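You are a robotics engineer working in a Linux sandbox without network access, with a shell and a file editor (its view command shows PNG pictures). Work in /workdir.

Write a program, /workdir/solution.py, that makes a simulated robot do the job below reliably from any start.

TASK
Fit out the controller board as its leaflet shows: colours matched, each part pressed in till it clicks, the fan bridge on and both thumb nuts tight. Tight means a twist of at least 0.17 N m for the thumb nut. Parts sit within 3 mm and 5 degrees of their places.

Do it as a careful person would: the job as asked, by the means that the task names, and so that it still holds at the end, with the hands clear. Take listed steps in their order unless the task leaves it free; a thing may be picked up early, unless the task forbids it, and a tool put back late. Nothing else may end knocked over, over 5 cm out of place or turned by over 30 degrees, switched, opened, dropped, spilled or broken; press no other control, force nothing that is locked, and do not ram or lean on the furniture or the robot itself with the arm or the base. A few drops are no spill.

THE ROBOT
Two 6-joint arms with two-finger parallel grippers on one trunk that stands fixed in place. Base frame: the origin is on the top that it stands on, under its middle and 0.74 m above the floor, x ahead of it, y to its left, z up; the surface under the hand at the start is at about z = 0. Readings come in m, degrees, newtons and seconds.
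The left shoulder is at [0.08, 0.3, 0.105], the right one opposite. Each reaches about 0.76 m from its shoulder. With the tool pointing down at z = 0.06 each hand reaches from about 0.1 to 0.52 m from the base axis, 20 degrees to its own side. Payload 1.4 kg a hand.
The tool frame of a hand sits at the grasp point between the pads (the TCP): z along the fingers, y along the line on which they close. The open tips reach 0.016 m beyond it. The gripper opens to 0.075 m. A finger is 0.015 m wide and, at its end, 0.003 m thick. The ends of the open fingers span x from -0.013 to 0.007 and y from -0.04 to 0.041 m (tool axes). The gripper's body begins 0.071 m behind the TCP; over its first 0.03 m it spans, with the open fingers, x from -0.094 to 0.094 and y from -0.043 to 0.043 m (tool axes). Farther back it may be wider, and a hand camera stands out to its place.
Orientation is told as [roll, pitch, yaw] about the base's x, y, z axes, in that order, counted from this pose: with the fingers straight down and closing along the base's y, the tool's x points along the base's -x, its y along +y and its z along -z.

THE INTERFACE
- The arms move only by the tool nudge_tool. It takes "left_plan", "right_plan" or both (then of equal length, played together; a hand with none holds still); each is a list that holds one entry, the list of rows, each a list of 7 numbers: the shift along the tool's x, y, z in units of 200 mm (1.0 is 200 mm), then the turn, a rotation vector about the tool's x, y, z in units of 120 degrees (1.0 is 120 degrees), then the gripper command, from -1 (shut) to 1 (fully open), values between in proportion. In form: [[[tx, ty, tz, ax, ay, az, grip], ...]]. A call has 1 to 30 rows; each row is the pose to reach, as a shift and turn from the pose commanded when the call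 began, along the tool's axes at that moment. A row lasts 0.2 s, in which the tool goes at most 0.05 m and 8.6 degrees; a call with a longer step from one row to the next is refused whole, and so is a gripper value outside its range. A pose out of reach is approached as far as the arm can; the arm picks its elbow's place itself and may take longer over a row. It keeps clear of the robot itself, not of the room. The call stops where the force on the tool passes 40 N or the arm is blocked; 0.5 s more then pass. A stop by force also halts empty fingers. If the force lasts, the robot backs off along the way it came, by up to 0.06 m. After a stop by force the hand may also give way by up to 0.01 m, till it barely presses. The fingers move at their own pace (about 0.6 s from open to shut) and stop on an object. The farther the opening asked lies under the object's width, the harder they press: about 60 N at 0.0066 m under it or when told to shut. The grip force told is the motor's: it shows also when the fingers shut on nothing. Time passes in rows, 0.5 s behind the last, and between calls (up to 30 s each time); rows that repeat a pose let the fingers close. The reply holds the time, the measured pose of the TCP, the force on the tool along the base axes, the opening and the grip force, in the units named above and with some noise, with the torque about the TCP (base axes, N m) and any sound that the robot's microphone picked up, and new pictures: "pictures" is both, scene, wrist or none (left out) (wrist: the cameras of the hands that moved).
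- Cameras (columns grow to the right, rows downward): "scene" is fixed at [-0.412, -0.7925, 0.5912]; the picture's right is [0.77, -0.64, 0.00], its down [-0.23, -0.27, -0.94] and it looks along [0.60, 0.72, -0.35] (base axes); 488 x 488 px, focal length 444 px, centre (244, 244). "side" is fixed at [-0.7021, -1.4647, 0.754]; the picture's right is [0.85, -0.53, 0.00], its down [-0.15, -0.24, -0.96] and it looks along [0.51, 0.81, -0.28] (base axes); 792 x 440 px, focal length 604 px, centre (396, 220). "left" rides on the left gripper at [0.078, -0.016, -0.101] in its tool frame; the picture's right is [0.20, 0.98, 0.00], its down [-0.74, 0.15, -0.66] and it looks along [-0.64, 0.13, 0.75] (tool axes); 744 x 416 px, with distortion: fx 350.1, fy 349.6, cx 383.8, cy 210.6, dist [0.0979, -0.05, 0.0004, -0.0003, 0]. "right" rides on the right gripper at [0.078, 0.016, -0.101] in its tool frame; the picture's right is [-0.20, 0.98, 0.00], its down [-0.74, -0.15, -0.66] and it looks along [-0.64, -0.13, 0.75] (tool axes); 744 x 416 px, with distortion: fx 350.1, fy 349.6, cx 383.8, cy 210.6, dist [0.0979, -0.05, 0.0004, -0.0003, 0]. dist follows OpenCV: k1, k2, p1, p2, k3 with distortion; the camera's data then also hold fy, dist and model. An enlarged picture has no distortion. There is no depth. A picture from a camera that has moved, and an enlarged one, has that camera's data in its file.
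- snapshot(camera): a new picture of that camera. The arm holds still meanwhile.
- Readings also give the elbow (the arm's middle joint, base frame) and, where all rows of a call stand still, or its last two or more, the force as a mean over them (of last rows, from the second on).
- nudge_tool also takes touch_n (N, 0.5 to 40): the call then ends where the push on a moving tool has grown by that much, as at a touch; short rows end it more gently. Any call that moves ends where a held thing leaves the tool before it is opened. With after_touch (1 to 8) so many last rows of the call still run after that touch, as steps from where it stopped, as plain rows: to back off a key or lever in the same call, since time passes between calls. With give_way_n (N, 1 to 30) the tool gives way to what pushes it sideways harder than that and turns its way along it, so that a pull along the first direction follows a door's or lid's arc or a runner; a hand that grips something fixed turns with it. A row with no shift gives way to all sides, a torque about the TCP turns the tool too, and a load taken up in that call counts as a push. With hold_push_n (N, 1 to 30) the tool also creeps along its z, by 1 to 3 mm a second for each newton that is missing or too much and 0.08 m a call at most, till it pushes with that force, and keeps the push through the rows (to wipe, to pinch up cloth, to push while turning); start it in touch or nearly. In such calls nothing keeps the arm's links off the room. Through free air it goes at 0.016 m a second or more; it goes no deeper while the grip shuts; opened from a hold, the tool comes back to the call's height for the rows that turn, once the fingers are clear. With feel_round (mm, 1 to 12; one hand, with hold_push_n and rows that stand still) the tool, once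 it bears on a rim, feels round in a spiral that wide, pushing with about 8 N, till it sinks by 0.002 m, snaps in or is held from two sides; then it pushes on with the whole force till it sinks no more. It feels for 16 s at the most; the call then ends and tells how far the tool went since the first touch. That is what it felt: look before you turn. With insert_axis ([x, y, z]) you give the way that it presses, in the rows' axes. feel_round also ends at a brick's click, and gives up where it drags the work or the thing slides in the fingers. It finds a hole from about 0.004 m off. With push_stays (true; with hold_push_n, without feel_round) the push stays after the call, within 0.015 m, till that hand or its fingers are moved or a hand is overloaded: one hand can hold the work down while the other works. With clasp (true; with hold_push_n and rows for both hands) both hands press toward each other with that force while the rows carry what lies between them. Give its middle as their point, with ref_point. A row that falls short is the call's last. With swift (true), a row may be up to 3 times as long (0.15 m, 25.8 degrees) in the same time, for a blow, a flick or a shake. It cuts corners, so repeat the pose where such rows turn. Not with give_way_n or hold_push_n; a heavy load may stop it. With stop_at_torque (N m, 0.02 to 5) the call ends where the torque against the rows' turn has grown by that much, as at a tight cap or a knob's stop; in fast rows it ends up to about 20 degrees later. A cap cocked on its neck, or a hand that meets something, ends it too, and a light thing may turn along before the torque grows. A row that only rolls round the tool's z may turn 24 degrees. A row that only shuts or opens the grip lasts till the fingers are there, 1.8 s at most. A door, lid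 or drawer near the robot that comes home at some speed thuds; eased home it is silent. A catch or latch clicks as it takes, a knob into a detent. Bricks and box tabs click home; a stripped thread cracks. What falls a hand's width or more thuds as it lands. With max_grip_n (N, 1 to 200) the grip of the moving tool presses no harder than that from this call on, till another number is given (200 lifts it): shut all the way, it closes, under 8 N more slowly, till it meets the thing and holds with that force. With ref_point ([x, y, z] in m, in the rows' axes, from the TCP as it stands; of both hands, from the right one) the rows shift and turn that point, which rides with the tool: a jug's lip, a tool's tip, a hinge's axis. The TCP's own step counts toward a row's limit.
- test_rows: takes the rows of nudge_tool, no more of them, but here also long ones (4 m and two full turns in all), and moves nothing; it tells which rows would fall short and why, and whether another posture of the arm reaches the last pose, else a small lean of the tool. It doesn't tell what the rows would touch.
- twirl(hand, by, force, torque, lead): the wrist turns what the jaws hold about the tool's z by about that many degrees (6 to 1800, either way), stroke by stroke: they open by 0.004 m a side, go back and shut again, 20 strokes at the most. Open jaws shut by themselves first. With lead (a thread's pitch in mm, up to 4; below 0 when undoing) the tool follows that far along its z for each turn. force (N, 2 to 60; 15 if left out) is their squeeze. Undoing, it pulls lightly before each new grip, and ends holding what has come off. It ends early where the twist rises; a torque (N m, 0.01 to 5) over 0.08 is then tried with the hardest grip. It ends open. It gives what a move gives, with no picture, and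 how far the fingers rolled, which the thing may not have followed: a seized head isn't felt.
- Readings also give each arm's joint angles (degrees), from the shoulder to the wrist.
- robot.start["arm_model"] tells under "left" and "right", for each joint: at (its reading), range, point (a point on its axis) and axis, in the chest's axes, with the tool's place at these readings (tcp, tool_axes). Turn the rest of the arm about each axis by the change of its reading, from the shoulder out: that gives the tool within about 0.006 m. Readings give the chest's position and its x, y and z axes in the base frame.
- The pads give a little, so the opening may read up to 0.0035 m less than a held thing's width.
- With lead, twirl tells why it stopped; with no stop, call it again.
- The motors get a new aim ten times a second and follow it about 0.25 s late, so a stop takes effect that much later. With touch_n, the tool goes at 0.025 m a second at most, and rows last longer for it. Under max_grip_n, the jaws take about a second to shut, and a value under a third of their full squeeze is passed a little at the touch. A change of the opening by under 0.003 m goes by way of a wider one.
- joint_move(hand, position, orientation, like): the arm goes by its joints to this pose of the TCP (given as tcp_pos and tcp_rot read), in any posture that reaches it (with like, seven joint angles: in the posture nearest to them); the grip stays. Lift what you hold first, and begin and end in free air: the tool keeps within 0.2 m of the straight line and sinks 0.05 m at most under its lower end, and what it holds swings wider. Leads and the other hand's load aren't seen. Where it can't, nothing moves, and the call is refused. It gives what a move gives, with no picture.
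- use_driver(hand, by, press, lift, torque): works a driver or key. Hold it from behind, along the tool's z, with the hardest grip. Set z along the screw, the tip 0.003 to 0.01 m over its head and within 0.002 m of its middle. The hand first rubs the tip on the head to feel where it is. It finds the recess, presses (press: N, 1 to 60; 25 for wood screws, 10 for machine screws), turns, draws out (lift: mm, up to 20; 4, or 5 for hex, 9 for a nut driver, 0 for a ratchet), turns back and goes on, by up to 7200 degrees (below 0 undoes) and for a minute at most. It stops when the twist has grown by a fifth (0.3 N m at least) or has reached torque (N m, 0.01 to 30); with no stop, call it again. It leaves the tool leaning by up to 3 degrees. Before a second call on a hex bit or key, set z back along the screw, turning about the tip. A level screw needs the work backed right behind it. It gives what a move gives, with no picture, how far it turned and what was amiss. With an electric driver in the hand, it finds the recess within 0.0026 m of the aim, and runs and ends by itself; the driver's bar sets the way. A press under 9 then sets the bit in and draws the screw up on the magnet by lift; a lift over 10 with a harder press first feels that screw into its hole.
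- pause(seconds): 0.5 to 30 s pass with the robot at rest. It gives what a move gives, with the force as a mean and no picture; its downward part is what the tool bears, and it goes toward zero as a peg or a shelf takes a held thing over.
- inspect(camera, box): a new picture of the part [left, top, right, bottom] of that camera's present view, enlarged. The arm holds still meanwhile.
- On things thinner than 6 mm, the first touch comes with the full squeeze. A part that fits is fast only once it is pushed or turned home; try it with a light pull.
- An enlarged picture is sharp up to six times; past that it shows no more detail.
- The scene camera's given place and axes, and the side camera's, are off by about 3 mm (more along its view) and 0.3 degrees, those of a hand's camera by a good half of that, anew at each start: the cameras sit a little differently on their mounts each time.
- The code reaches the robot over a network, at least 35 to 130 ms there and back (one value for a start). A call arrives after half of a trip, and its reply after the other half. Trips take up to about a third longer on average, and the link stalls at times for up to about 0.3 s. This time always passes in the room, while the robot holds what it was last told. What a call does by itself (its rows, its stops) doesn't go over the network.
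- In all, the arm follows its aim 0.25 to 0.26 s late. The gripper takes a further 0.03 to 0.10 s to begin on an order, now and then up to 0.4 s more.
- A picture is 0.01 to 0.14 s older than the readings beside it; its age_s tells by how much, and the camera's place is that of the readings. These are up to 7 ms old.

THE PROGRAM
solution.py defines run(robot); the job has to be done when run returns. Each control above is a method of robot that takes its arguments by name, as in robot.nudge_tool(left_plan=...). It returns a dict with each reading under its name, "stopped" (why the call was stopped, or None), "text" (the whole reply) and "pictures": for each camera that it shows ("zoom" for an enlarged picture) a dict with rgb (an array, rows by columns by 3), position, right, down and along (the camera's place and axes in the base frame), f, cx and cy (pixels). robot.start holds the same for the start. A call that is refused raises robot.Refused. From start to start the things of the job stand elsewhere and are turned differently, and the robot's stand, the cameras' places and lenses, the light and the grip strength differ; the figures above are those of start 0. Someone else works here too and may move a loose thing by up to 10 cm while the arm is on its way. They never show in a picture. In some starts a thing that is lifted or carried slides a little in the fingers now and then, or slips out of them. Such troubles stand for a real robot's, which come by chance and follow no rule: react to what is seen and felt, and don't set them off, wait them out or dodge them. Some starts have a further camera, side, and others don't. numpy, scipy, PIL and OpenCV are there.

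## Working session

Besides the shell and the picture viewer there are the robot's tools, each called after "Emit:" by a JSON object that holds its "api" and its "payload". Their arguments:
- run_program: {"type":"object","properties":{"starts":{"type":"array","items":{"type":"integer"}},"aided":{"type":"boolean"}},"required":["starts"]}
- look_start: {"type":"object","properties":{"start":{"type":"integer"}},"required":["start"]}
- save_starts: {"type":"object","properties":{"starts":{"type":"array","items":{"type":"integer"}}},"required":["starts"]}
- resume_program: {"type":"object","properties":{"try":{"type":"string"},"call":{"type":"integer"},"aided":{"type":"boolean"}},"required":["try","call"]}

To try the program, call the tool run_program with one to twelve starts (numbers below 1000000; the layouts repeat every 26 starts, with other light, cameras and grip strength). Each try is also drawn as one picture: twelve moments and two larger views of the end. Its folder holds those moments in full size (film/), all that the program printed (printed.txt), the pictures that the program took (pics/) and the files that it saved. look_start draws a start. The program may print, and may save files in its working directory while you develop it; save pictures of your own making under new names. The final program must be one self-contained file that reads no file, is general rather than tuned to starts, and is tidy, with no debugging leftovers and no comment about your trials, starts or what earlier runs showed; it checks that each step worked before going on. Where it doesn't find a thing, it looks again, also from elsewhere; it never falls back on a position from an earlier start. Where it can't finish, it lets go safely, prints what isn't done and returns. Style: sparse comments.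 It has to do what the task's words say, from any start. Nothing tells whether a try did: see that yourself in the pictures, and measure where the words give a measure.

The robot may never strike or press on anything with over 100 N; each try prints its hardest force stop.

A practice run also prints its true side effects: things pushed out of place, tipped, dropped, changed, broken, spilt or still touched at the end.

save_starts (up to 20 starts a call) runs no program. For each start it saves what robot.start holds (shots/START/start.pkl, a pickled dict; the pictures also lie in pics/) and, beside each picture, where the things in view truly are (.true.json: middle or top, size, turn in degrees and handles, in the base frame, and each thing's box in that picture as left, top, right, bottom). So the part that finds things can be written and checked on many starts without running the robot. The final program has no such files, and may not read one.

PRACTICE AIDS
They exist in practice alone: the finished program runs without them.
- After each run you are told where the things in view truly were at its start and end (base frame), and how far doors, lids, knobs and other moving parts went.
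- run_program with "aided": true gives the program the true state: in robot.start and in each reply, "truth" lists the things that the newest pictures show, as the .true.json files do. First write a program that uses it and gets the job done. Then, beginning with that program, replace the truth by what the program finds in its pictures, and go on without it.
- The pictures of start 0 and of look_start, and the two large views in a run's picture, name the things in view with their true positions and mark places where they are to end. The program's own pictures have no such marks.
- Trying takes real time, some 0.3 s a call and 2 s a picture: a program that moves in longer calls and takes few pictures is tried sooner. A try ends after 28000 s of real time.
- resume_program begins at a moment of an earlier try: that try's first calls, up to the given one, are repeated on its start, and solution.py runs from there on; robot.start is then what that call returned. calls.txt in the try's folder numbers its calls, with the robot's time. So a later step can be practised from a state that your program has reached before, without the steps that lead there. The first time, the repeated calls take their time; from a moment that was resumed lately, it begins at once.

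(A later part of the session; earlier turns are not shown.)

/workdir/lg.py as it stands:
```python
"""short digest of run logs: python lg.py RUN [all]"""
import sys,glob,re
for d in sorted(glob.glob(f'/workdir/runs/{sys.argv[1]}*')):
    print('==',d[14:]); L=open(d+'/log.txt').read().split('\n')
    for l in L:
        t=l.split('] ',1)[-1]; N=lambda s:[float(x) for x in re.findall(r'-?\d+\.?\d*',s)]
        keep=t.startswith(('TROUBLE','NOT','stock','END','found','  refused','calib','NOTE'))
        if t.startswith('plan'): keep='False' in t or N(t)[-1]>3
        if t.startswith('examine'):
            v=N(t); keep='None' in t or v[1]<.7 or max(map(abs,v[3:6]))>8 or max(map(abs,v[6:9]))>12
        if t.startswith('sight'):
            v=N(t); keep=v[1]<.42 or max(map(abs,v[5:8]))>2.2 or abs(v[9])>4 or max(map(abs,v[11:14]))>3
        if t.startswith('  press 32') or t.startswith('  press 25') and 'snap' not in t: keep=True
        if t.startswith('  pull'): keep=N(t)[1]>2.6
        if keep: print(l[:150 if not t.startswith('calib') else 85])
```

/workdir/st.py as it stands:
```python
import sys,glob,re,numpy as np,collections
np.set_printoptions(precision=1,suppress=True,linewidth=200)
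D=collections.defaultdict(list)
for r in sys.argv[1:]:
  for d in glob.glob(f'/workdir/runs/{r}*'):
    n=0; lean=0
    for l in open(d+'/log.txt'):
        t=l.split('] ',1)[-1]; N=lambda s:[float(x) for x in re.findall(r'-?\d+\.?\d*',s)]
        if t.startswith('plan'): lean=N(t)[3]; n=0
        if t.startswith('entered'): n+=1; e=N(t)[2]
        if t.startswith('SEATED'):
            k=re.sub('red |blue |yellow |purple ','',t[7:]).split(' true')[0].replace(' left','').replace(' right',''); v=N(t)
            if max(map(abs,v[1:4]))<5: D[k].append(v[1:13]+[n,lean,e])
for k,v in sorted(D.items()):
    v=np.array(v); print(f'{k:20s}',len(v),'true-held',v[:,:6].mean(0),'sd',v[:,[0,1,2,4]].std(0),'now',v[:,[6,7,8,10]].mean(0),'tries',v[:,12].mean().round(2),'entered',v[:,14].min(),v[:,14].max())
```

```bash
cd /workdir; python lg.py 026_start66 | grep -v refused | uniq -f3 | head -40; grep -c refused runs/026_start66/log.txt; grep -B1 refused runs/026_start66/log.txt | head -24 | cut -c1-190; python lg.py 026_start52 | head -70
```

```text
== 026_start66
[77 135s 131] calib [9, 6] rms [0.74, 0.82, 0.98, 0.31, 0.21, 0.16] stand [-5.   0.  
[77 135s 248] stock [('terminal block', 0.54, 1.0)] 20
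[128 276s 332] plan purple driver module left (0, 0, -1, 20, -26) final False cost 6.1
[131 284s 336] TROUBLE purple driver module Halted('out of reach')
[135 291s 342] plan purple driver module left (0, 1, -1, 20, 26) final False cost 6.4
[140 307s 350] TROUBLE purple driver module Failed('the grasp missed')
[145 314s 355] plan purple driver module left (0, 1, -1, 30, 26) final False cost 6.5
[147 318s 358] examine 12 purple driver module 0.93 0.79 [-10.2   8.6   0.1   0.   -0.    3.7]
[150 322s 361] plan purple driver module left (0, 1, -1, 20, 34) final False cost 8.5
[154 332s 366] TROUBLE purple driver module Failed('the grasp missed')
[200 360s 384] TROUBLE purple driver module Failed('there is no way to grasp it')
[205 366s 387] plan purple driver module left (0, 1, -1, 20, -26) final False cost 28.8
[209 376s 391] TROUBLE purple driver module Halted('out of reach')
[223 386s 396] TROUBLE purple driver module Failed('there is no way to grasp it')
[223 386s 397] NOT FITTED there is no way to grasp it
[252 399s 409] TROUBLE red heat sink Failed('there is no way to grasp it')
[281 410s 419] NOT FITTED there is no way to grasp it
[310 471s 457] NOT FITTED needs
[328 507s 486] examine 24 terminal block None
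[330 514s 489] found again [489.9 285.8  10.5] 0.8765 1.0
[330 514s 489] TROUBLE terminal block Failed('it is not where it was')
[350 557s 519] examine 29 terminal block 0.97 0.85 [  1.   -4.3   0.5  -0.1   0.1 179.6]
[383 625s 574] examine 36 relay 0.99 0.89 [   0.1   -0.4   -1.9    0.     0.  -179.7]
[706 1408s 1173] END 388 MB 172 cpu s
86
[148 318s 360]     left hand would fall short: row 2, 3, 4 (row 2: the arm would meet the robot's body; short by 0.008 m and 2.0 degrees; another posture of the arm reaches the last pose)
[148 318s 360]   refused left (0, 1, -1, 30, 26) 7.9
--
[159 338s 371]     left hand would fall short: row 2, 3, 4, 5, 6 (row 2: the arm would meet the robot's body; short by 0.002 m and 5.0 degrees; another posture of the arm reaches the last po
[159 338s 371]   refused left (0, 1, -1, 30, 18) 8.5
[161 340s 372]     left hand would fall short: row 4 (row 4: the arm would meet the robot's body; short by 0.02 m and 0.0 degrees; no clear posture reaches the last pose from here; it does w
[161 340s 372]   refused left (0, 1, -1, 30, 34) 9.1
[162 340s 372]     left hand would fall short: row 4 (row 4: the arm would meet the robot's body; short by 0.004 m and 0.0 degrees; no clear posture reaches the last pose from here; it does 
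[162 340s 372]   refused left (0, 1, -1, 10, 34) 10.3
[164 342s 372]     left hand would fall short: row 29, 30 (row 29: the arm would meet the robot's body; short by 0.015 m and 3.0 degrees; no clear posture reaches the last pose from here)
[164 342s 372]   refused left (0, 0, -1, 30, -26) 10.9
[165 342s 373]     left hand would fall short: row 30 (row 30: the arm would meet the robot's body; short by 0.036 m and 0.0 degrees; no clear posture reaches the last pose from here)
[165 342s 373]   refused left (0, 0, -1, 10, -26) 11.4
[167 343s 373]     left hand would fall short: row 29, 30 (row 29: the arm would meet the robot's body; short by 0.006 m and 1.0 degrees; no clear posture reaches the last pose from here)
[167 343s 373]   refused left (0, 0, -1, 20, -34) 11.9
[168 343s 374]     left hand would fall short: row 29, 30 (row 29: the arm would meet the robot's body; short by 0.01 m and 2.0 degrees; no clear posture reaches the last pose from here)
[168 343s 374]   refused left (0, 0, -1, 30, -34) 12.5
[169 343s 374]     left hand would fall short: row 30 (row 30: the arm would meet the robot's body; short by 0.029 m and 0.0 degrees; no clear posture reaches the last pose from here)
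[169 343s 374]   refused left (0, 0, -1, 10, -34) 12.9
[171 345s 375]     left hand would fall short: row 30 (row 30: the arm would meet the robot's body; short by 0.035 m and 0.0 degrees; no clear posture reaches the last pose from here)
[171 345s 375]   refused left (0, 0, -1, 0, -26) 14.0
[173 346s 375]     left hand would fall short: row 29, 30 (row 29: the arm would meet the robot's body; short by 0.012 m and 2.0 degrees; no clear posture reaches the last pose from here)
[173 346s 375]   refused left (0, 0, -1, 20, -18) 22.6
[175 348s 376]     left hand would fall short: row 29, 30 (row 29: the arm would meet the robot's body; short by 0.009 m and 0.0 degrees; no clear posture reaches the last pose from here)
== 026_start52
[79 138s 138] calib [8, 10] rms [0.67, 0.7, 0.81, 0.22, 0.14, 0.18] stand [-4.1  0.3 
[79 138s 282] stock [('yellow fuse', 0.59, 1.0), ('red fuse', 0.78, 0.0), ('blue heat sink', 0.56, 1.0)] 20
[84 180s 301] examine 1 red driver module None
[86 188s 305] found again [401.8 103.4  10.7] 0.8612 1.0
[86 188s 305] TROUBLE red driver module Failed('it is not where it was')
[123 278s 361] plan yellow driver module left (0, 1, -1, -10, 0) final False cost 3.9
[217 484s 486] sight 26 0.33 124 0.91 783 inhand [ 0.6 -0.3  0.8 -0.1 -0.2  0. ] host [ 0.4 -0.6  1.1 -0.  -0.1 -0.1]
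[225 503s 496] examine 27 purple heat sink 0.92 0.75 [ 0.6  0.6  0.3 -0.   0.  14.4]
[335 754s 687] plan red fuse right (0, 1, -1, 95, 0) final False cost 10.7
[337 759s 694] plan red fuse right (0, 1, -1, 45, 0) final False cost 6.7
[339 767s 703] plan red fuse right (0, 1, -1, 65, 0) final False cost 12.3
[355 813s 737] plan red fuse left (0, 1, 1, -55, 0) final False cost 5.2
[373 863s 772] examine 57 red fuse 0.5 0.33 [ 13.6   1.8   1.1   4.8  -0.1 -14.4]
[376 873s 782] found again [ 208.8 -174.    14.4] 0.4417 1.0
[378 880s 794] found again [405.1 -49.7  14.4] 0.4371 1.0
[381 891s 807] TROUBLE red fuse Failed('it is not where it was')
[425 964s 907] stock [('thumb nut', 0.54, 1.0), ('red fuse', 0.35, 0.0)] 6
[427 997s 928] examine 58 red fuse 0.51 0.24 [ -5.5  -3.9  -4.5 -87.8 -19.9  -3. ]
[430 1007s 938] examine 59 red fuse 0.59 0.36 [ 15.5   9.3   1.7  -5.4   5.  -87.3]
[432 1013s 943] examine 60 red fuse 0.78 0.93 [-23.6  -7.2   6.4 -22.9  81.5   4.3]
[432 1013s 943] plan red fuse left (0, 1, 1, -90, 0) final False cost 12.3
[435 1024s 951] TROUBLE red fuse Failed('the fingers met something')
[438 1028s 955] plan red fuse left (0, 1, 1, -95, 0) final False cost 11.9
[441 1038s 962] TROUBLE red fuse Failed('the fingers met something')
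[444 1042s 967] plan red fuse left (0, 1, 1, -100, 0) final False cost 12.5
[449 1056s 976] TROUBLE red fuse Failed('the fingers met something')
[452 1060s 982] plan red fuse left (0, 1, 1, -110, 0) final False cost 12.8
[456 1075s 992] TROUBLE red fuse Failed('the fingers met something')
[459 1080s 997] plan red fuse left (0, 1, 1, -120, 0) final False cost 16.3
[462 1093s 1008] TROUBLE red fuse Failed('the fingers met something')
[465 1097s 1014] plan red fuse left (0, 1, 1, -130, 0) final False cost 16.8
[467 1105s 1022] examine 71 red fuse 0.67 0.79 [-1.1  1.3 -1.3  0.2 -2.2 -0.4]
[470 1117s 1028] TROUBLE red fuse Failed('the fingers met something')
[471 1118s 1029] NOT FITTED the fingers met something
[753 1828s 1538] END 392 MB 290 cpu s
```

```bash
cd /workdir; python lg.py 026_start58 | head -30;  python lg.py 026_start61 | head -30; python st.py 026; grep -h -E "True|twist" runs/026*/log.txt | grep -E "stroke|twist" | cut -c1-80 | head -40
```

```text
== 026_start58
[78 134s 134] calib [8, 10] rms [0.81, 0.75, 1.06, 0.23, 0.25, 0.17] stand [-3.1  0. 
[78 134s 276] stock [('thumb nut', 0.58, 1.0)] 20
[188 400s 431] sight 21 0.3 106 0.91 736 inhand [ 0.4  0.2  0.3  0.  -0.3  0. ] host [-1.5 -0.7  0.6 -0.1 -0.2 -0. ]
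[257 554s 527] examine 34 terminal block 1.01 0.92 [ -1.6  -0.9   0.2  -0.   -0.  178.5]
[308 665s 610] plan red fuse right (0, 1, 1, 30, -34) final False cost 6.2
[802 1660s 1354] END 411 MB 169 cpu s
== 026_start61
[78 133s 126] calib [7, 10] rms [0.7, 0.75, 1.13, 0.25, 0.2, 0.16] stand [-0.2  0.  -
[78 133s 290] stock [('red fuse', 0.74, 1.0), ('blue heat sink', 0.59, 0.0), ('terminal block', 0.55, 1.0), ('thumb nut', 0.55, 1.0)] 20
[165 347s 413] examine 16 blue heat sink 0.92 0.74 [ 5.9  7.7 -7.6 97.1 -8.5 67.3]
[214 455s 480] examine 26 terminal block 1.05 0.97 [  -0.7   -1.2    0.     0.     0.  -179.7]
[283 613s 592] examine 39 relay 0.97 0.82 [ -2.1   1.6  -1.3  -0.    0.1 179.6]
[378 813s 748] plan thumb nut right (0, 0, 1, 10, 0) final False cost 6.0
[400 869s 787] sight 61 0.4 43 0.95 149 inhand [-0.5 -0.1 -0.3 -0.   0.1  0. ] host [ 0.3  1.4 -0.7 -0.  -0.  -0.1]
[680 1517s 1255] END 425 MB 185 cpu s
driver module 23     3 true-held [ 0.3 -0.3 -0.1  0.   0.1  0.1] sd [0.7 0.2 0.7 0.1] now [-0.1 -0.1  0.1  0. ] tries 1.0 entered -0.1 2.3
driver module 33     12 true-held [ 0.2  0.1 -0.1 -0.1  0.1  0.1] sd [0.7 0.3 0.9 0.2] now [-0.1  0.2 -0.  -0.2] tries 1.0 entered 0.7 4.5
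fuse 29              2 true-held [ 0.7 -0.3 -1.5  0.1  0.4 -0.1] sd [0.6 0.2 0.5 0.1] now [ 1.  -0.2 -1.4  0.7] tries 1.0 entered 4.0 4.8
fuse 9               9 true-held [ 0.1 -0.1 -0.5  0.1  0.1 -0. ] sd [0.4 0.3 0.5 0.1] now [-0.1 -0.1 -0.4 -0.3] tries 1.0 entered 4.2 5.6
heat sink 14         14 true-held [ 0.4  0.2 -0.2 -0.1  0.1  0.1] sd [0.6 0.3 0.7 0.2] now [ 0.2  0.1 -0.3  0.2] tries 1.0 entered -0.3 2.9
processor module 22  2 true-held [-0.3 -0.1  0.5 -0.1  0.1  0.1] sd [0.4 0.2 0.7 0.1] now [-0.4  0.1  0.8  0.2] tries 1.0 entered 1.0 1.9
processor module 52  2 true-held [-0.2  0.3  0.6 -0.2  0.2  0.2] sd [0.4 0.1 0.1 0.5] now [-0.2  0.1  0.6  0.1] tries 1.0 entered 2.3 3.3
relay 26             4 true-held [ 0.3  0.1 -0.3 -0.1  0.1  0.1] sd [0.3 0.1 0.7 0.2] now [ 0.1 -0.1 -0.3 -0.1] tries 1.0 entered 4.5 5.5
terminal block 14    12 true-held [ 0.1 -0.   0.2 -0.2  0.2  0.1] sd [0.5 0.3 0.7 0.2] now [-0.2 -0.   0.4 -0.1] tries 1.0 entered -0.3 4.3
terminal block 23    4 true-held [ 0.6 -0.2 -0.8  0.2  0.3  0.1] sd [0.4 0.4 0.8 0.3] now [ 0.5  0.  -0.8 -0.2] tries 1.0 entered -0.0 1.2
[625 1513s 1322]   stroke 30 True -0.01 [ 10.2 -16.1  -1.8]
[632 1528s 1330]   twist 0.49 0.055
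[699 1718s 1459]   stroke 30 True -0.05 [ 1.1 -1.9  0.4]
[705 1728s 1465]   twist 0.08 0.08
[706 1729s 1466]   twist 0.05 0.08
[707 1730s 1467]   twist 0.07 0.08
[708 1732s 1468]   twist 0.06 0.08
[709 1733s 1470]   twist 0.08 0.08
[710 1734s 1471]   twist 0.07 0.08
[711 1735s 1472]   twist 0.04 0.08
[726 1779s 1503]   stroke 30 True -0.08 [2.  0.3 1.2]
[732 1787s 1508]   twist 0.04 0.08
[733 1789s 1510]   twist 0.07 0.08
[734 1790s 1511]   twist 0.02 0.08
[735 1792s 1512]   twist 0.03 0.08
[736 1793s 1514]   twist -0.01 0.08
[737 1794s 1515]   twist 0.07 0.08
[738 1795s 1516]   twist 0.03 0.08
[739 1799s 1520]   stroke 30 True -0.09 [-1.2  1.6  0.5]
[746 1812s 1528]   twist 0.23 0.08
[747 1814s 1530]   twist 0.28 0.08
[748 1815s 1531]   twist 0.42 0.08
[409 883s 775]   stroke 13 True -0.01 [-1.6 -0.8 -2.2]
[417 896s 783]   twist 0.09 0.1
[418 898s 784]   twist 0.1 0.1
[419 899s 785]   twist 0.08 0.1
[420 900s 785]   twist 0.06 0.1
[421 901s 787]   twist 0.04 0.1
[422 902s 788]   twist 0.1 0.1
[423 904s 789]   twist 0.06 0.1
[429 917s 797]   stroke 13 True -0.03 [-0.7 -1.1 -1.5]
[436 928s 804]   twist 0.06 0.09
[437 929s 805]   twist 0.02 0.09
[438 930s 806]   twist 0.06 0.09
[439 931s 808]   twist 0.03 0.09
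[440 932s 809]   twist 0.06 0.09
[441 934s 810]   twist 0.08 0.09
[442 935s 811]   twist 0.07 0.09
[459 977s 842]   stroke 13 True 0.02 [-1.4 -0.3  0.9]
[465 986s 848]   twist 0.07 0.07
```

```bash
cd /workdir && ls && wc -l src/* && cat opt.py && cat build.py && cat dev.py
```

```text
__pycache__
an1.py
build.py
cal1.py
cal2.py
cal3.py
dev.py
devlib.py
dv.py
edit.py
ex.py
fb2.py
fb3.py
fb4.py
ffing.py
fitboard.py
fitter.py
fp2.py
fparts.py
lg.py
log.txt
m.py
mont.py
off.py
old
opt.py
pics
q1.py
q2.py
q3.py
rp.py
runs
shots
solution.py
src
st.py
start0
sv.py
sv2.py
svq.py
t1.py
t10.py
t11.py
t12.py
t13.py
t14.py
t15.py
t16.py
t17.py
t18.py
t19.py
t2.py
t20.py
t21.py
t22.py
t23.py
t24.py
t25.py
t26.py
t27.py
t28.py
t3.py
t4.py
t5.py
t6.py
t7.py
t8.py
t9.py
truth.py
v
x1.py
x2.py
x3.py
x4.py
  234 src/a_geo.py
  123 src/b_models.py
  189 src/c_track.py
   72 src/d_kin.py
  169 src/e_arm.py
  206 src/f_find.py
   59 src/g_calib.py
   70 src/h_map.py
  255 src/i_plan.py
  198 src/j_look.py
  326 src/k_job.py
 1901 total
ONLY=None
import glob,sys
args=sys.argv[1:]; final=args[:1]==['final']
s=''.join(open(f).read() for f in sorted(glob.glob('/workdir/src/*.py')))
if final: s=''.join(l for l in s.splitlines(True) if not l.rstrip().endswith('#dev'))
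else: s+=''.join('\n\n'+open('/workdir/'+f).read() for f in args)
open('/workdir/solution.py','w').write(s); print(s.count('\n'),'lines')
import sys,pickle,time,os
sys.path.insert(0,'/workdir')
from dv import draw
from devlib import Recorder
LOG=None; ROBOT=[None]; NP=[0]; T0=time.time()
def dev(*a):
    global LOG
    if LOG is None: LOG=open('log.txt','w')
    np.set_printoptions(precision=1,suppress=True,linewidth=200)
    r=ROBOT[0]; print(f'[{r.n} {r.t:.0f}s {time.time()-T0:.0f}]' if r else '',*[np.round(x,4) if isinstance(x,float) else tuple(x) if isinstance(x,Key) else x for x in a],file=LOG,flush=True)
def dev_show(view,fits,tag):
    NP[0]+=1; cv2.imwrite(f'fit{NP[0]:03d}_{tag}.jpg',draw(view,fits,1.3)); return NP[0]
def dev_calibration(job):
    C=job.calibration
    e=np.array([step_between(C.board,sh.camera()@r)/POSE_UNITS for sh,(r,w) in C.sightings.items()])
    dev('calib',[C.count(a) for a in job.arms],'rms',np.sqrt((e**2).mean(0)).round(2).tolist(),'stand',(C.values*C.doubt)[3:6]/[MM,DEG,DEG],[a.offsets/DEG for a in job.arms],[a.hand[:3,3]/MM for a in job.arms],[a.mount_error/MM for a in job.arms],C.board[:2,3].round(4).tolist(),round(yaw_of(C.board)/DEG,1))
def dev_examine(shot,part,match,others):
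    v=shot.view(); pic=dict(shot.picture); pic['rgb']=cv2.imencode('.png',pic['rgb'])[1]
    pickle.dump(dict(i=NP[0]+1,n=ROBOT[0].n,kind=part.kind.name,former=part.pose,found=match and match.pose,board=others[3][1],fitted=FITTED[:],picture=pic,camera=shot.camera(),tool=shot.tool(),gains=shot.arm.gains,gap=shot.gap,width=shot.gap,side=shot.arm.side),open('examines.pkl','ab'))
    if not match: return dev('examine',dev_show(v,[],'ex'),part.kind.name,None)
    F=Fit([v],part.kind.shape,match.pose,[1e-5]*6,others,spans=(.7,))
    P=min(match.pose@part.kind.turns,key=lambda pose:np.linalg.norm(step_between(part.pose,pose)[3:]))
    dev('examine',dev_show(v,[F],'ex'),part.kind.name,round(float(match.merit),2),round(F.quality,2),step_between(part.pose,P)/POSE_UNITS)
def dev_sight(job,shot,view,tool,held,fit,host):
    h=job.hold; pic=dict(shot.picture); pic['rgb']=cv2.imencode('.png',pic['rgb'])[1]
    pickle.dump(dict(i=NP[0]+1,n=ROBOT[0].n,kind=h.part.kind.name,held=held,fit=inv(tool)@fit.pose,host=host.pose,width=h.width,board=job.board,fitted=FITTED[:],picture=pic,camera=shot.camera(),tool=tool,gains=shot.arm.gains,gap=shot.gap,side=shot.arm.side),open('sights.pkl','ab'))
    dev('sight',dev_show(view,[fit,host],'si'),round(fit.quality,2),fit.count,round(host.quality,2),host.count,'inhand',step_between(held,inv(tool)@fit.pose)/POSE_UNITS,'host',step_between(job.board,host.pose)/POSE_UNITS)
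def dev_seated(job,seat,turn):
    hold=job.hold; arm=hold.arm
    if seat.kind in (BRIDGE,NUT): return
    held=hold.pose; arm.play([arm.pushing(arm.joints,-2*Z)]*2)
    b=job.sight(); true=inv(arm.pose)@b@seat.pose@turn
    dev('SEATED',seat.kind.name,arm.side,round(hold.width*1e3),'true-held(tool)',step_between(held,true)/POSE_UNITS,'true-now',step_between(hold.pose,true)/POSE_UNITS)
def checkpoint(job,i):
    C=job.calibration; name=lambda a:a.side
    d=dict(i=i,n=ROBOT[0].n,clutter=np.float16(job.clutter),working=job.working and job.working.side,first=C.first,values=C.values,
        parts=[(p.kind.name,p.pose,p.merit,False) for p in job.parts],fitted=FITTED[:],
        arms=[dict(gains=a.gains,mount_error=a.mount_error,opening=a.opening,aim=a.aim,adrift=a.adrift,reply={k:v for k,v in a.reply.items() if k!='pictures'},shot=(dict(a.first_shot.picture),a.first_shot.mount)) for a in job.arms])
    for a in d['arms']: a['shot'][0]['rgb']=None
    pickle.dump(d,open(f'ck{i:02d}.pkl','wb')); dev('CHECKPOINT',i,'call',ROBOT[0].n)
FITTED=[]
_mark=Job.mark_fitted
def _mark2(s,part,pose): FITTED.append((part.kind.name,pose)); _mark(s,part,pose)
Job.mark_fitted=_mark2
def restore(robot,f):
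    d=pickle.load(open(f,'rb')); K={k.name:k for k in KINDS}; robot.n=d['n']
    pics={}
    for side,a in zip(('left','right'),d['arms']): pics[side]=dict(a['shot'][0],rgb=np.zeros((416,744,3),np.uint8))
    robot.start=dict(d['arms'][0]['reply'],pictures=pics); job=Job(robot)
    for arm,a in zip(job.arms,d['arms']):
        arm.read(a['reply']); arm.gains,arm.mount_error,arm.opening,arm.aim=a['gains'],a['mount_error'],a['opening'],a['aim']; arm.first_shot.mount=a['shot'][1]; arm.adrift=a.get('adrift',False)
        if d['working']==arm.side: job.working=arm
    job.calibration=C=Calibration(job.arms,d['first']); C.values=d['values']; C._adopt(C.values); job.clutter=np.float32(d['clutter'])
    job.parts=[Part(Match(K[n],P,None,0,m)) for n,P,m,f in d['parts'] if not f]; job.fitted=[K[n] for n,P in d['fitted']]
    FITTED[:]=d['fitted']
    job.assembly=Shape(BOARD.shape.pieces+[piece.placed(P) for n,P in FITTED for piece in K[n].shape.pieces],2.0)
    return job,d['i']
RESUME=None; ONLY=None
def run(robot):
    ROBOT[0]=robot=Recorder(robot); seats=SEATS
    if RESUME: job,i0=restore(robot,'/workdir/runs/'+RESUME)
    else: job=Job(robot); job.prepare(); i0=0
    for i in (range(i0,len(seats)) if ONLY is None else ONLY):
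        checkpoint(job,i)
        why=job.fill(seats[i]) if seats[i].needs in (None,*job.fitted) else 'needs'
        if why: print('Not done:',seats[i].kind.name,why); dev('NOT FITTED',why)
    checkpoint(job,(ONLY[-1] if ONLY else len(seats)-1)+1)
    job.park(); dev('END',__import__('resource').getrusage(0).ru_maxrss//1024,'MB',round(time.process_time()),'cpu s')
```

```bash
cd /workdir && cat src/a_geo.py src/b_models.py
```

```text
"""Fits out the arm controller board, guided by the hand cameras."""
import contextlib
import functools
import itertools
from collections import namedtuple

import cv2
import numpy as np
from scipy import ndimage
from scipy.optimize import least_squares
from scipy.spatial import ConvexHull
from scipy.spatial.transform import Rotation

MM = 1e-3
DEG = np.pi / 180
X, Y, Z = np.eye(3)
DOWN = np.diag([-1.0, 1.0, -1.0])


# ---------------------------------------------------------------- geometry

def unit(v):
    return v / np.maximum(np.linalg.norm(v, axis=-1, keepdims=True), 1e-12)


def cross(a, b):
    return a[..., [1, 2, 0]] * b[..., [2, 0, 1]] - a[..., [2, 0, 1]] * b[..., [1, 2, 0]]


def rot(vector):
    return cv2.Rodrigues(np.asarray(vector, float))[0]


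def rotvec(matrix):
    return Rotation.from_matrix(matrix[:3, :3]).as_rotvec()


def frame(rotation=None, place=(0, 0, 0)):
    pose = np.eye(4)
    if rotation is not None:
        pose[:3, :3] = rotation
    pose[:3, 3] = place
    return pose


def inv(pose):
    return frame(pose[:3, :3].T, -pose[:3, :3].T @ pose[:3, 3])


def apply(pose, points):
    return np.asarray(points) @ pose[:3, :3].T + pose[:3, 3]


def shifted(poses, shift):
    poses = poses.copy()
    poses[..., :3, 3] += shift
    return poses


def stepped(pose, step):
    """The pose shifted by step[:3] and turned about its own origin by step[3:]."""
    return frame(rot(step[3:]) @ pose[:3, :3], pose[:3, 3] + step[:3])


def step_between(start, end):
    return np.r_[end[:3, 3] - start[:3, 3], rotvec(end[:3, :3] @ start[:3, :3].T)]


def lever(arm):
    """Turns a step about a point into the step of a pose that lies this far from it."""
    return np.block([[np.eye(3), cross(np.eye(3), arm).T], [np.zeros((3, 3)), np.eye(3)]])


def yaw_of(pose):
    return np.arctan2(pose[1, 0], pose[0, 0])


def upright(pose):
    return pose[2, 2] > 0.9


def wrapped(angle):
    return (angle + np.pi) % (2 * np.pi) - np.pi


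def nearest_rotation(matrix):
    left, _, right = np.linalg.svd(matrix)
    return left @ right


# ---------------------------------------------------------------- solids

# Mean tone, then its spread: along the streak that gloss and blur draw (x, y), across it, and in brightness.
PALETTE = {
    "wood": (0.115, 0.33, 2.95, 0.01, 0.045, 0.025, 0.25), "red": (0.63, 0.53, 2.55, 0.17, 0.09, 0.06, 0.28),
    "blue": (-0.11, -0.37, 2.58, 0.08, 0.18, 0.05, 0.28), "yellow": (0.18, 0.85, 2.72, 0.02, 0.2, 0.045, 0.3),
    "purple": (0.29, -0.2, 2.56, 0.055, -0.13, 0.055, 0.28), "green": (-0.35, 0.3, 2.72, 0.12, 0.015, 0.055, 0.28),
    "teal": (-0.43, -0.13, 2.7, 0.15, 0.1, 0.055, 0.28), "orange": (0.48, 0.82, 2.78, 0.05, 0.13, 0.045, 0.25),
    "pcb": (-0.26, 0.15, 2.52, 0.09, 0.025, 0.05, 0.22), "black": (0.055, 0.12, 2.35, 0.015, 0.07, 0.04, 0.22),
    "pale": (0.048, 0.14, 3.02, 0.012, 0.055, 0.032, 0.22), "finger": (0.04, 0.1, 2.55, 0.012, 0.055, 0.03, 0.2),
    "steel": (0.048, 0.14, 2.92, 0.012, 0.055, 0.03, 0.45),
}
COLOUR = {name: index for index, name in enumerate(PALETTE)}


class Piece:
    """A convex solid of one colour; its corners are given in mm."""

    def __init__(self, corners, colour, bevel=0.0, traced=True):
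        self.corners = np.array(corners, float) * MM
        self.colour, self.bevel, self.traced = COLOUR[colour], bevel * MM, traced
        hull = ConvexHull(self.corners)
        _, first = np.unique(hull.equations.round(6) + 0.0, axis=0, return_index=True)
        self.planes = hull.equations[first]
        normals = hull.equations[:, :3]
        self.edges = [
            (*self.corners[np.delete(hull.simplices[i], k)], normals[i], normals[j])
            for i, row in enumerate(hull.neighbors) for k, j in enumerate(row)
            if j > i and normals[i] @ normals[j] < 0.9999]

    def placed(self, pose):
        return Piece(apply(pose, self.corners) / MM, list(PALETTE)[self.colour], self.bevel / MM, self.traced)


def prism(outline, z0, z1, colour, **options):
    return Piece([(x, y, z) for x, y in outline for z in (z0, z1)], colour, **options)


def rectangle(width, depth, x=0.0, y=0.0):
    return [(x + i * width / 2, y + j * depth / 2) for i, j in ((1, 1), (-1, 1), (-1, -1), (1, -1))]


def box(width, depth, z0, z1, colour, x=0.0, y=0.0, **options):
    return prism(rectangle(width, depth, x, y), z0, z1, colour, **options)


def disc(diameter, z0, z1, colour, x=0.0, y=0.0, sides=12, **options):
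    angles = np.arange(sides) * 2 * np.pi / sides
    radius = diameter / 2 * 3 / (1 + 2 * np.cos(np.pi / sides))
    outline = np.c_[x + radius * np.cos(angles), y + radius * np.sin(angles)]
    return prism(outline, z0, z1, colour, **options)


def keyed_foot(width, depth, height, key, colour):
    outline = rectangle(width, depth)[1:] + [(width / 2, depth / 2 - key), (width / 2 - key, depth / 2)]
    return prism(outline, 0, height, colour)


def socket(width, depth, z0, z1, colour, x=0.0, y=0.0, wall=2.6, lead=1.1):
    """Four walls whose tops slope inward; width and depth are the outer sizes."""
    outer = rectangle(width, depth, x, y)
    inner = rectangle(width - 2 * wall, depth - 2 * wall, x, y)
    return [Piece([(*outer[k], z) for k in (i - 1, i) for z in (z0, z1)]
                  + [(*inner[k], z) for k in (i - 1, i) for z in (z0, z1 - lead)], colour)
            for i in range(4)]


class Shape:
    """A rigid union of pieces, with points along its edges for tracking."""

    def __init__(self, pieces, spacing=1.5):
        self.pieces = pieces
        self.planes = np.tile([0.0, 0, 0, -1], (len(pieces), max(len(p.planes) for p in pieces), 1))
        for row, piece in zip(self.planes, pieces):
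            row[:len(piece.planes)] = piece.planes
        self.colours = np.array([p.colour for p in pieces])
        self.centres = np.array([(p.corners.min(0) + p.corners.max(0)) / 2 for p in pieces])
        self.radii = np.array([np.linalg.norm(p.corners - c, axis=1).max()
                               for p, c in zip(pieces, self.centres)])
        self.core = max(pieces, key=lambda p: np.ptp(p.corners, axis=0).prod()).planes
        self.corners = np.vstack([p.corners for p in pieces])
        self.centre = (self.corners.min(0) + self.corners.max(0)) / 2
        self.radius = np.linalg.norm(self.corners - self.centre, axis=1).max()
        rows = []
        for piece in pieces:
            for a, b, n1, n2 in piece.edges:
                length = np.linalg.norm(b - a)
                count = int(round(length / (spacing * MM) + 0.3))
                rows += [np.r_[a + (b - a) * (k + 0.5) / count, (b - a) / length, n1, n2,
                               piece.bevel, piece.traced, piece.colour] for k in range(count)]
        rows = np.array(rows)
        self.trace = rows[rows[:, 13] > 0]

    def back_to_front(self, eye):
        """The order in which to paint the pieces, judged by the faces of the largest one."""
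        heights = self.centres @ self.core[:, :3].T + self.core[:, 3]
        facing = np.sign(self.core[:, :3] @ eye + self.core[:, 3])[heights.argmax(1)]
        return np.argsort(np.maximum(heights.max(1), 0) * facing)

    def skin(self, spacing):
        """Points all over the pieces' surfaces, about that many mm apart."""
        points = []
        for piece in self.pieces:
            for triangle in piece.corners[ConvexHull(piece.corners).simplices]:
                count = int(np.ptp(triangle, axis=0).max() / (spacing * MM) * 2) + 1
                points += [np.array([i, j, count - i - j]) @ triangle / count
                           for i in range(count + 1) for j in range(count + 1 - i)]
        points = np.vstack([self.corners, points])
        _, first = np.unique(np.round(points / (spacing * MM)), axis=0, return_index=True)
        return np.vstack([np.unique(self.corners, axis=0), points[first]])

    def cast(self, origin, rays):
        """Distance, colour and face normal of each unit ray's first hit."""
        reach, colour, normal = np.full(len(rays), np.inf), np.zeros(len(rays), int), np.zeros(rays.shape)
        to_centres = self.centres - origin
        miss = (to_centres ** 2).sum(1) - np.maximum(rays @ to_centres.T, 0) ** 2
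        ray, piece = np.nonzero(miss < self.radii ** 2)
        height = (self.planes[..., :3] @ origin + self.planes[..., 3])[piece]
        slope = np.einsum("pfk,pk->pf", self.planes[piece, :, :3], rays[ray])
        crossing = -height / np.where(np.abs(slope) < 1e-9, 1e-9, slope)
        entries = np.where(slope <= -1e-9, crossing, -np.inf)
        entry = entries.max(1)
        hit = np.flatnonzero((entry < np.where(slope > -1e-9, crossing, np.inf).min(1)) & (entry > 0))
        hit = hit[np.argsort(-entry[hit])]
        reach[ray[hit]] = entry[hit]
        colour[ray[hit]] = self.colours[piece[hit]]
        normal[ray[hit]] = self.planes[piece[hit], entries[hit].argmax(1), :3]
        return reach, colour, normal


def cast(bodies, origin, rays):
    """First hits among (shape, pose) bodies: distance, colour, normal and the body's index."""
    reach, colour = np.full(len(rays), np.inf), np.zeros(len(rays), int)
    normal, owner = np.zeros(rays.shape), np.full(len(rays), -1)
    for index, (shape, pose) in enumerate(bodies):
        to_centre = apply(pose, shape.centre) - origin
        near = np.flatnonzero(to_centre @ to_centre - np.maximum(rays @ to_centre, 0) ** 2 < shape.radius ** 2)
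        if len(near):
            far, tint, face = shape.cast(apply(inv(pose), origin), rays[near] @ pose[:3, :3])
            first = far < reach[near]
            near = near[first]
            reach[near], colour[near], owner[near] = far[first], tint[first], index
            normal[near] = face[first] @ pose[:3, :3].T
    return reach, colour, normal, owner


# ---------------------------------------------------------------- the kit and the gripper

PCB_TOP = 12.0
FOOT = 8.0
RIM = 6.9
STANDOFF = 38.2
STUD = 10.3
DRIVER_COLOURS = ("red", "blue", "yellow", "purple")
FUSE_COLOURS = ("red", "blue", "yellow")
COLUMNS = (-69, -23, 23, 69)
FUSE_COLUMNS = (38, 66, 94)
STUD_PLACES = ((-102, 44), (102, 44))


class Kind:
    """A kind of part. Its grips are boxes (width, depth, z0, z1, x) in mm that the jaws may take."""

    def __init__(self, name, colour, pieces, grips, symmetry=1, spacing=1.0):
        self.name, self.colour, self.symmetry = name, COLOUR[colour], symmetry
        self.shape = Shape(pieces, spacing)
        self.grips = np.array(grips, float) * MM
        self.turns = np.array([frame(rot(Z * 2 * np.pi * k / symmetry)) for k in range(symmetry)])
        self.rests = self._rests()

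    def _rests(self):
        """The poses in which the part can lie on the table, the upright one first."""
        corners = self.shape.corners
        weight = np.average(self.shape.centres, 0, [np.ptp(piece.corners, axis=0).prod() for piece in self.shape.pieces])
        rests = [np.eye(4)]
        for plane in ConvexHull(corners).equations:
            rest = frame(Rotation.align_vectors(-Z, plane[:3])[0].as_matrix(), -plane[3] * Z)
            placed = apply(rest, corners) / MM
            base = cv2.convexHull(np.float32(placed[placed[:, 2] < 0.3, :2]))
            steady = cv2.pointPolygonTest(base, tuple(apply(rest, weight)[:2] / MM), True) > 1.2
            if steady and all(rest[2, :3] @ (other @ turn)[2, :3] < 0.97 for other in rests for turn in self.turns):
                rests.append(rest)
        return rests


def driver(colour):
    top = 17.9
    return Kind(f"{colour} driver module", colour, [
        keyed_foot(18, 28, FOOT, 4.2, "black"), box(23, 33, FOOT, top, colour, bevel=0.6),
        *socket(19.2, 19.2, top, top + 3.9, colour, y=5, wall=2.25, lead=1.0),
        box(10.3, 10.3, top, top + 0.1, "pale", y=5), disc(6.5, top, top + 1.3, "pale", y=-11.1),
    ], [(23, 33, 10, top, 0)])


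def heat_sink(colour):
    fins = [box(1.15, 14, 4.6, 17, colour, x=3.21 * k) for k in range(-2, 3)]
    return Kind(f"{colour} heat sink", colour, [box(14, 14, 0, 4.6, colour, bevel=0.3)] + fins,
                [(14, 14, 6.7, 17, 0)], symmetry=2)


def fuse(colour):
    label = box(6, 10, 28.7, 28.75, "wood", traced=False)
    return Kind(f"{colour} fuse", colour, [box(6, 24, 0, 8.7, "pale"), box(9, 28.8, 8.7, 28.7, colour, bevel=0.6), label],
                [(9, 28.8, 13, 28.7, 0)], symmetry=2)


DRIVERS = [driver(colour) for colour in DRIVER_COLOURS]
HEAT_SINKS = [heat_sink(colour) for colour in DRIVER_COLOURS]
FUSES = [fuse(colour) for colour in FUSE_COLOURS]
TERMINAL = Kind("terminal block", "green", [
    keyed_foot(20, 11, FOOT, 3.5, "green"), box(22.8, 13.9, FOOT, 20.8, "green", bevel=0.4),
    *(disc(3.7, 20.8, 21, "pale", 5.12 * (k - 1.5), 1.6, sides=8) for k in range(4)),
    *(box(3, 0.2, 10.4, 15.2, "black", 5.12 * (k - 1.5), -6.98) for k in range(4)),
], [(22.8, 13.9, 10, 20.8, 0)], spacing=0.8)
PROCESSOR = Kind("processor module", "teal", [
    keyed_foot(46, 16, FOOT, 4, "black"), box(52, 22.2, FOOT, 16.6, "teal", bevel=0.6),
    box(22, 16, 16.6, 19.2, "pale", x=5, bevel=0.3), box(7.3, 9.2, 16.6, 19.5, "pale", x=-22.5, bevel=0.5),
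], [(52, 22.2, 9.7, 16.6, 0)])
RELAY = Kind("relay", "orange", [
    keyed_foot(22, 22, FOOT, 4, "black"), box(26, 26, FOOT, 31.7, "orange", bevel=0.6),
    disc(4, 31.7, 31.9, "black", 8.2, 8.2, sides=8),
], [(26, 26, 15, 31.7, 0)])
BRIDGE = Kind("fan bridge", "black", [box(222, 40, 0, 2.4, "pale")] + [piece for side in (-1, 1) for piece in (
    box(39.7, 39.7, 2.4, 14, "black", 46 * side, bevel=0.6), disc(16.2, 14, 14.3, "pale", 46 * side, sides=16),
    disc(7, 2.4, 2.45, "black", 102 * side))],
    [(39.7, 39.7, 5, 14, 46 * side) for side in (-1, 1)], symmetry=2, spacing=2.0)
NUT = Kind("thumb nut", "steel", [
    disc(24.5, 0, 12.3, "wood", sides=24, traced=False), disc(24.2, 12.3, 12.4, "steel", sides=24),
    disc(6.8, 12.4, 12.45, "black", traced=False),
], [(24.5, 24.5, 3.5, 12.4, 0)], symmetry=24)
BRIDGE.rests = BRIDGE.rests[:1]
KINDS = DRIVERS + HEAT_SINKS + [TERMINAL, PROCESSOR, RELAY] + FUSES + [BRIDGE, NUT]


def board_pieces():
    """The empty board: x to the right, y to the back, the origin on top of its middle."""
    pieces = [box(231.7, 151.6, -PCB_TOP, -3, "black"), box(224, 144, -3, 0, "pcb")]
    for x, colour in zip(COLUMNS, DRIVER_COLOURS):
        pieces += [box(31.2, 41.4, 0, 0.05, colour, x, 44), *socket(23.8, 33.8, 0, RIM, "black", x, 44),
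                   *socket(25.8, 16.8, 0, RIM, "green", x, -52)]
    for x, colour in zip(FUSE_COLUMNS, FUSE_COLOURS):
        pieces += [box(19.2, 36.3, 0, 0.05, colour, x, -8), *socket(11.8, 29.8, 0, RIM, "black", x, -8)]
    pieces += socket(51.8, 21.8, 0, RIM, "black", -66, -8) + socket(27.8, 27.8, 0, RIM, "pale", -4, -8)
    for x, y in STUD_PLACES:
        pieces += [disc(10.8, 0, STANDOFF, "yellow", x, y), disc(6, STANDOFF, STANDOFF + STUD, "pale", x, y),
                   disc(8, 0, 7.6, "black", x, -56), disc(6.4, 7.6, 7.7, "pale", x, -56),
                   box(22, 23.6, -PCB_TOP, 2 - PCB_TOP, "pale", 127 * np.sign(x)),
                   disc(9, 2 - PCB_TOP, 5 - PCB_TOP, "pale", 127 * np.sign(x), traced=False)]
    return pieces


def finger_pieces(side, sections, **options):
    """Sections are (z, least x, thickness, set-back of the inner face); side is +1 or -1."""
    rings = [[(x, side * y, z) for x, y in ((6.1, back), (6.1, thick), (least, back / 2), (least, back / 2 + 1))]
             for z, least, thick, back in sections]
    return [Piece(a + b, "finger", **options) for a, b in zip(rings, rings[1:])]


FINGER_ENDS = ((14.6, -5.6, 2.9, 0), (-9.6, -25.4, 7, 1.4), (-27.2, -42.2, 13.7, 2.9))
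FINGER_ROOTS = ((-27.2, -43, 14, 2), (-42, -70, 22, 0), (-52, -98, 27, 0), (-70, -98, 27, 0))
BOARD = Kind("controller board", "pcb", board_pieces(), [], spacing=2.5)
FINGERS = {side: Shape(finger_pieces(side, FINGER_ENDS) + finger_pieces(side, FINGER_ROOTS, traced=False), 1.5)
           for side in (-1, 1)}
PALM = Shape([box(104, 86, -90, -64, "finger", x=-46), disc(60, -200, -90, "finger", x=-44, sides=8)], 6)
ARM_FOOT = Shape([box(76, 204, 0, 20, "finger"), disc(80, 20, 70, "finger")], 50)
MAST = np.array([-0.03, 0.0, 0.0])
CAMERA_CASE = Shape([box(34, 80, -128, -93, "finger", x=86)], 6)
```

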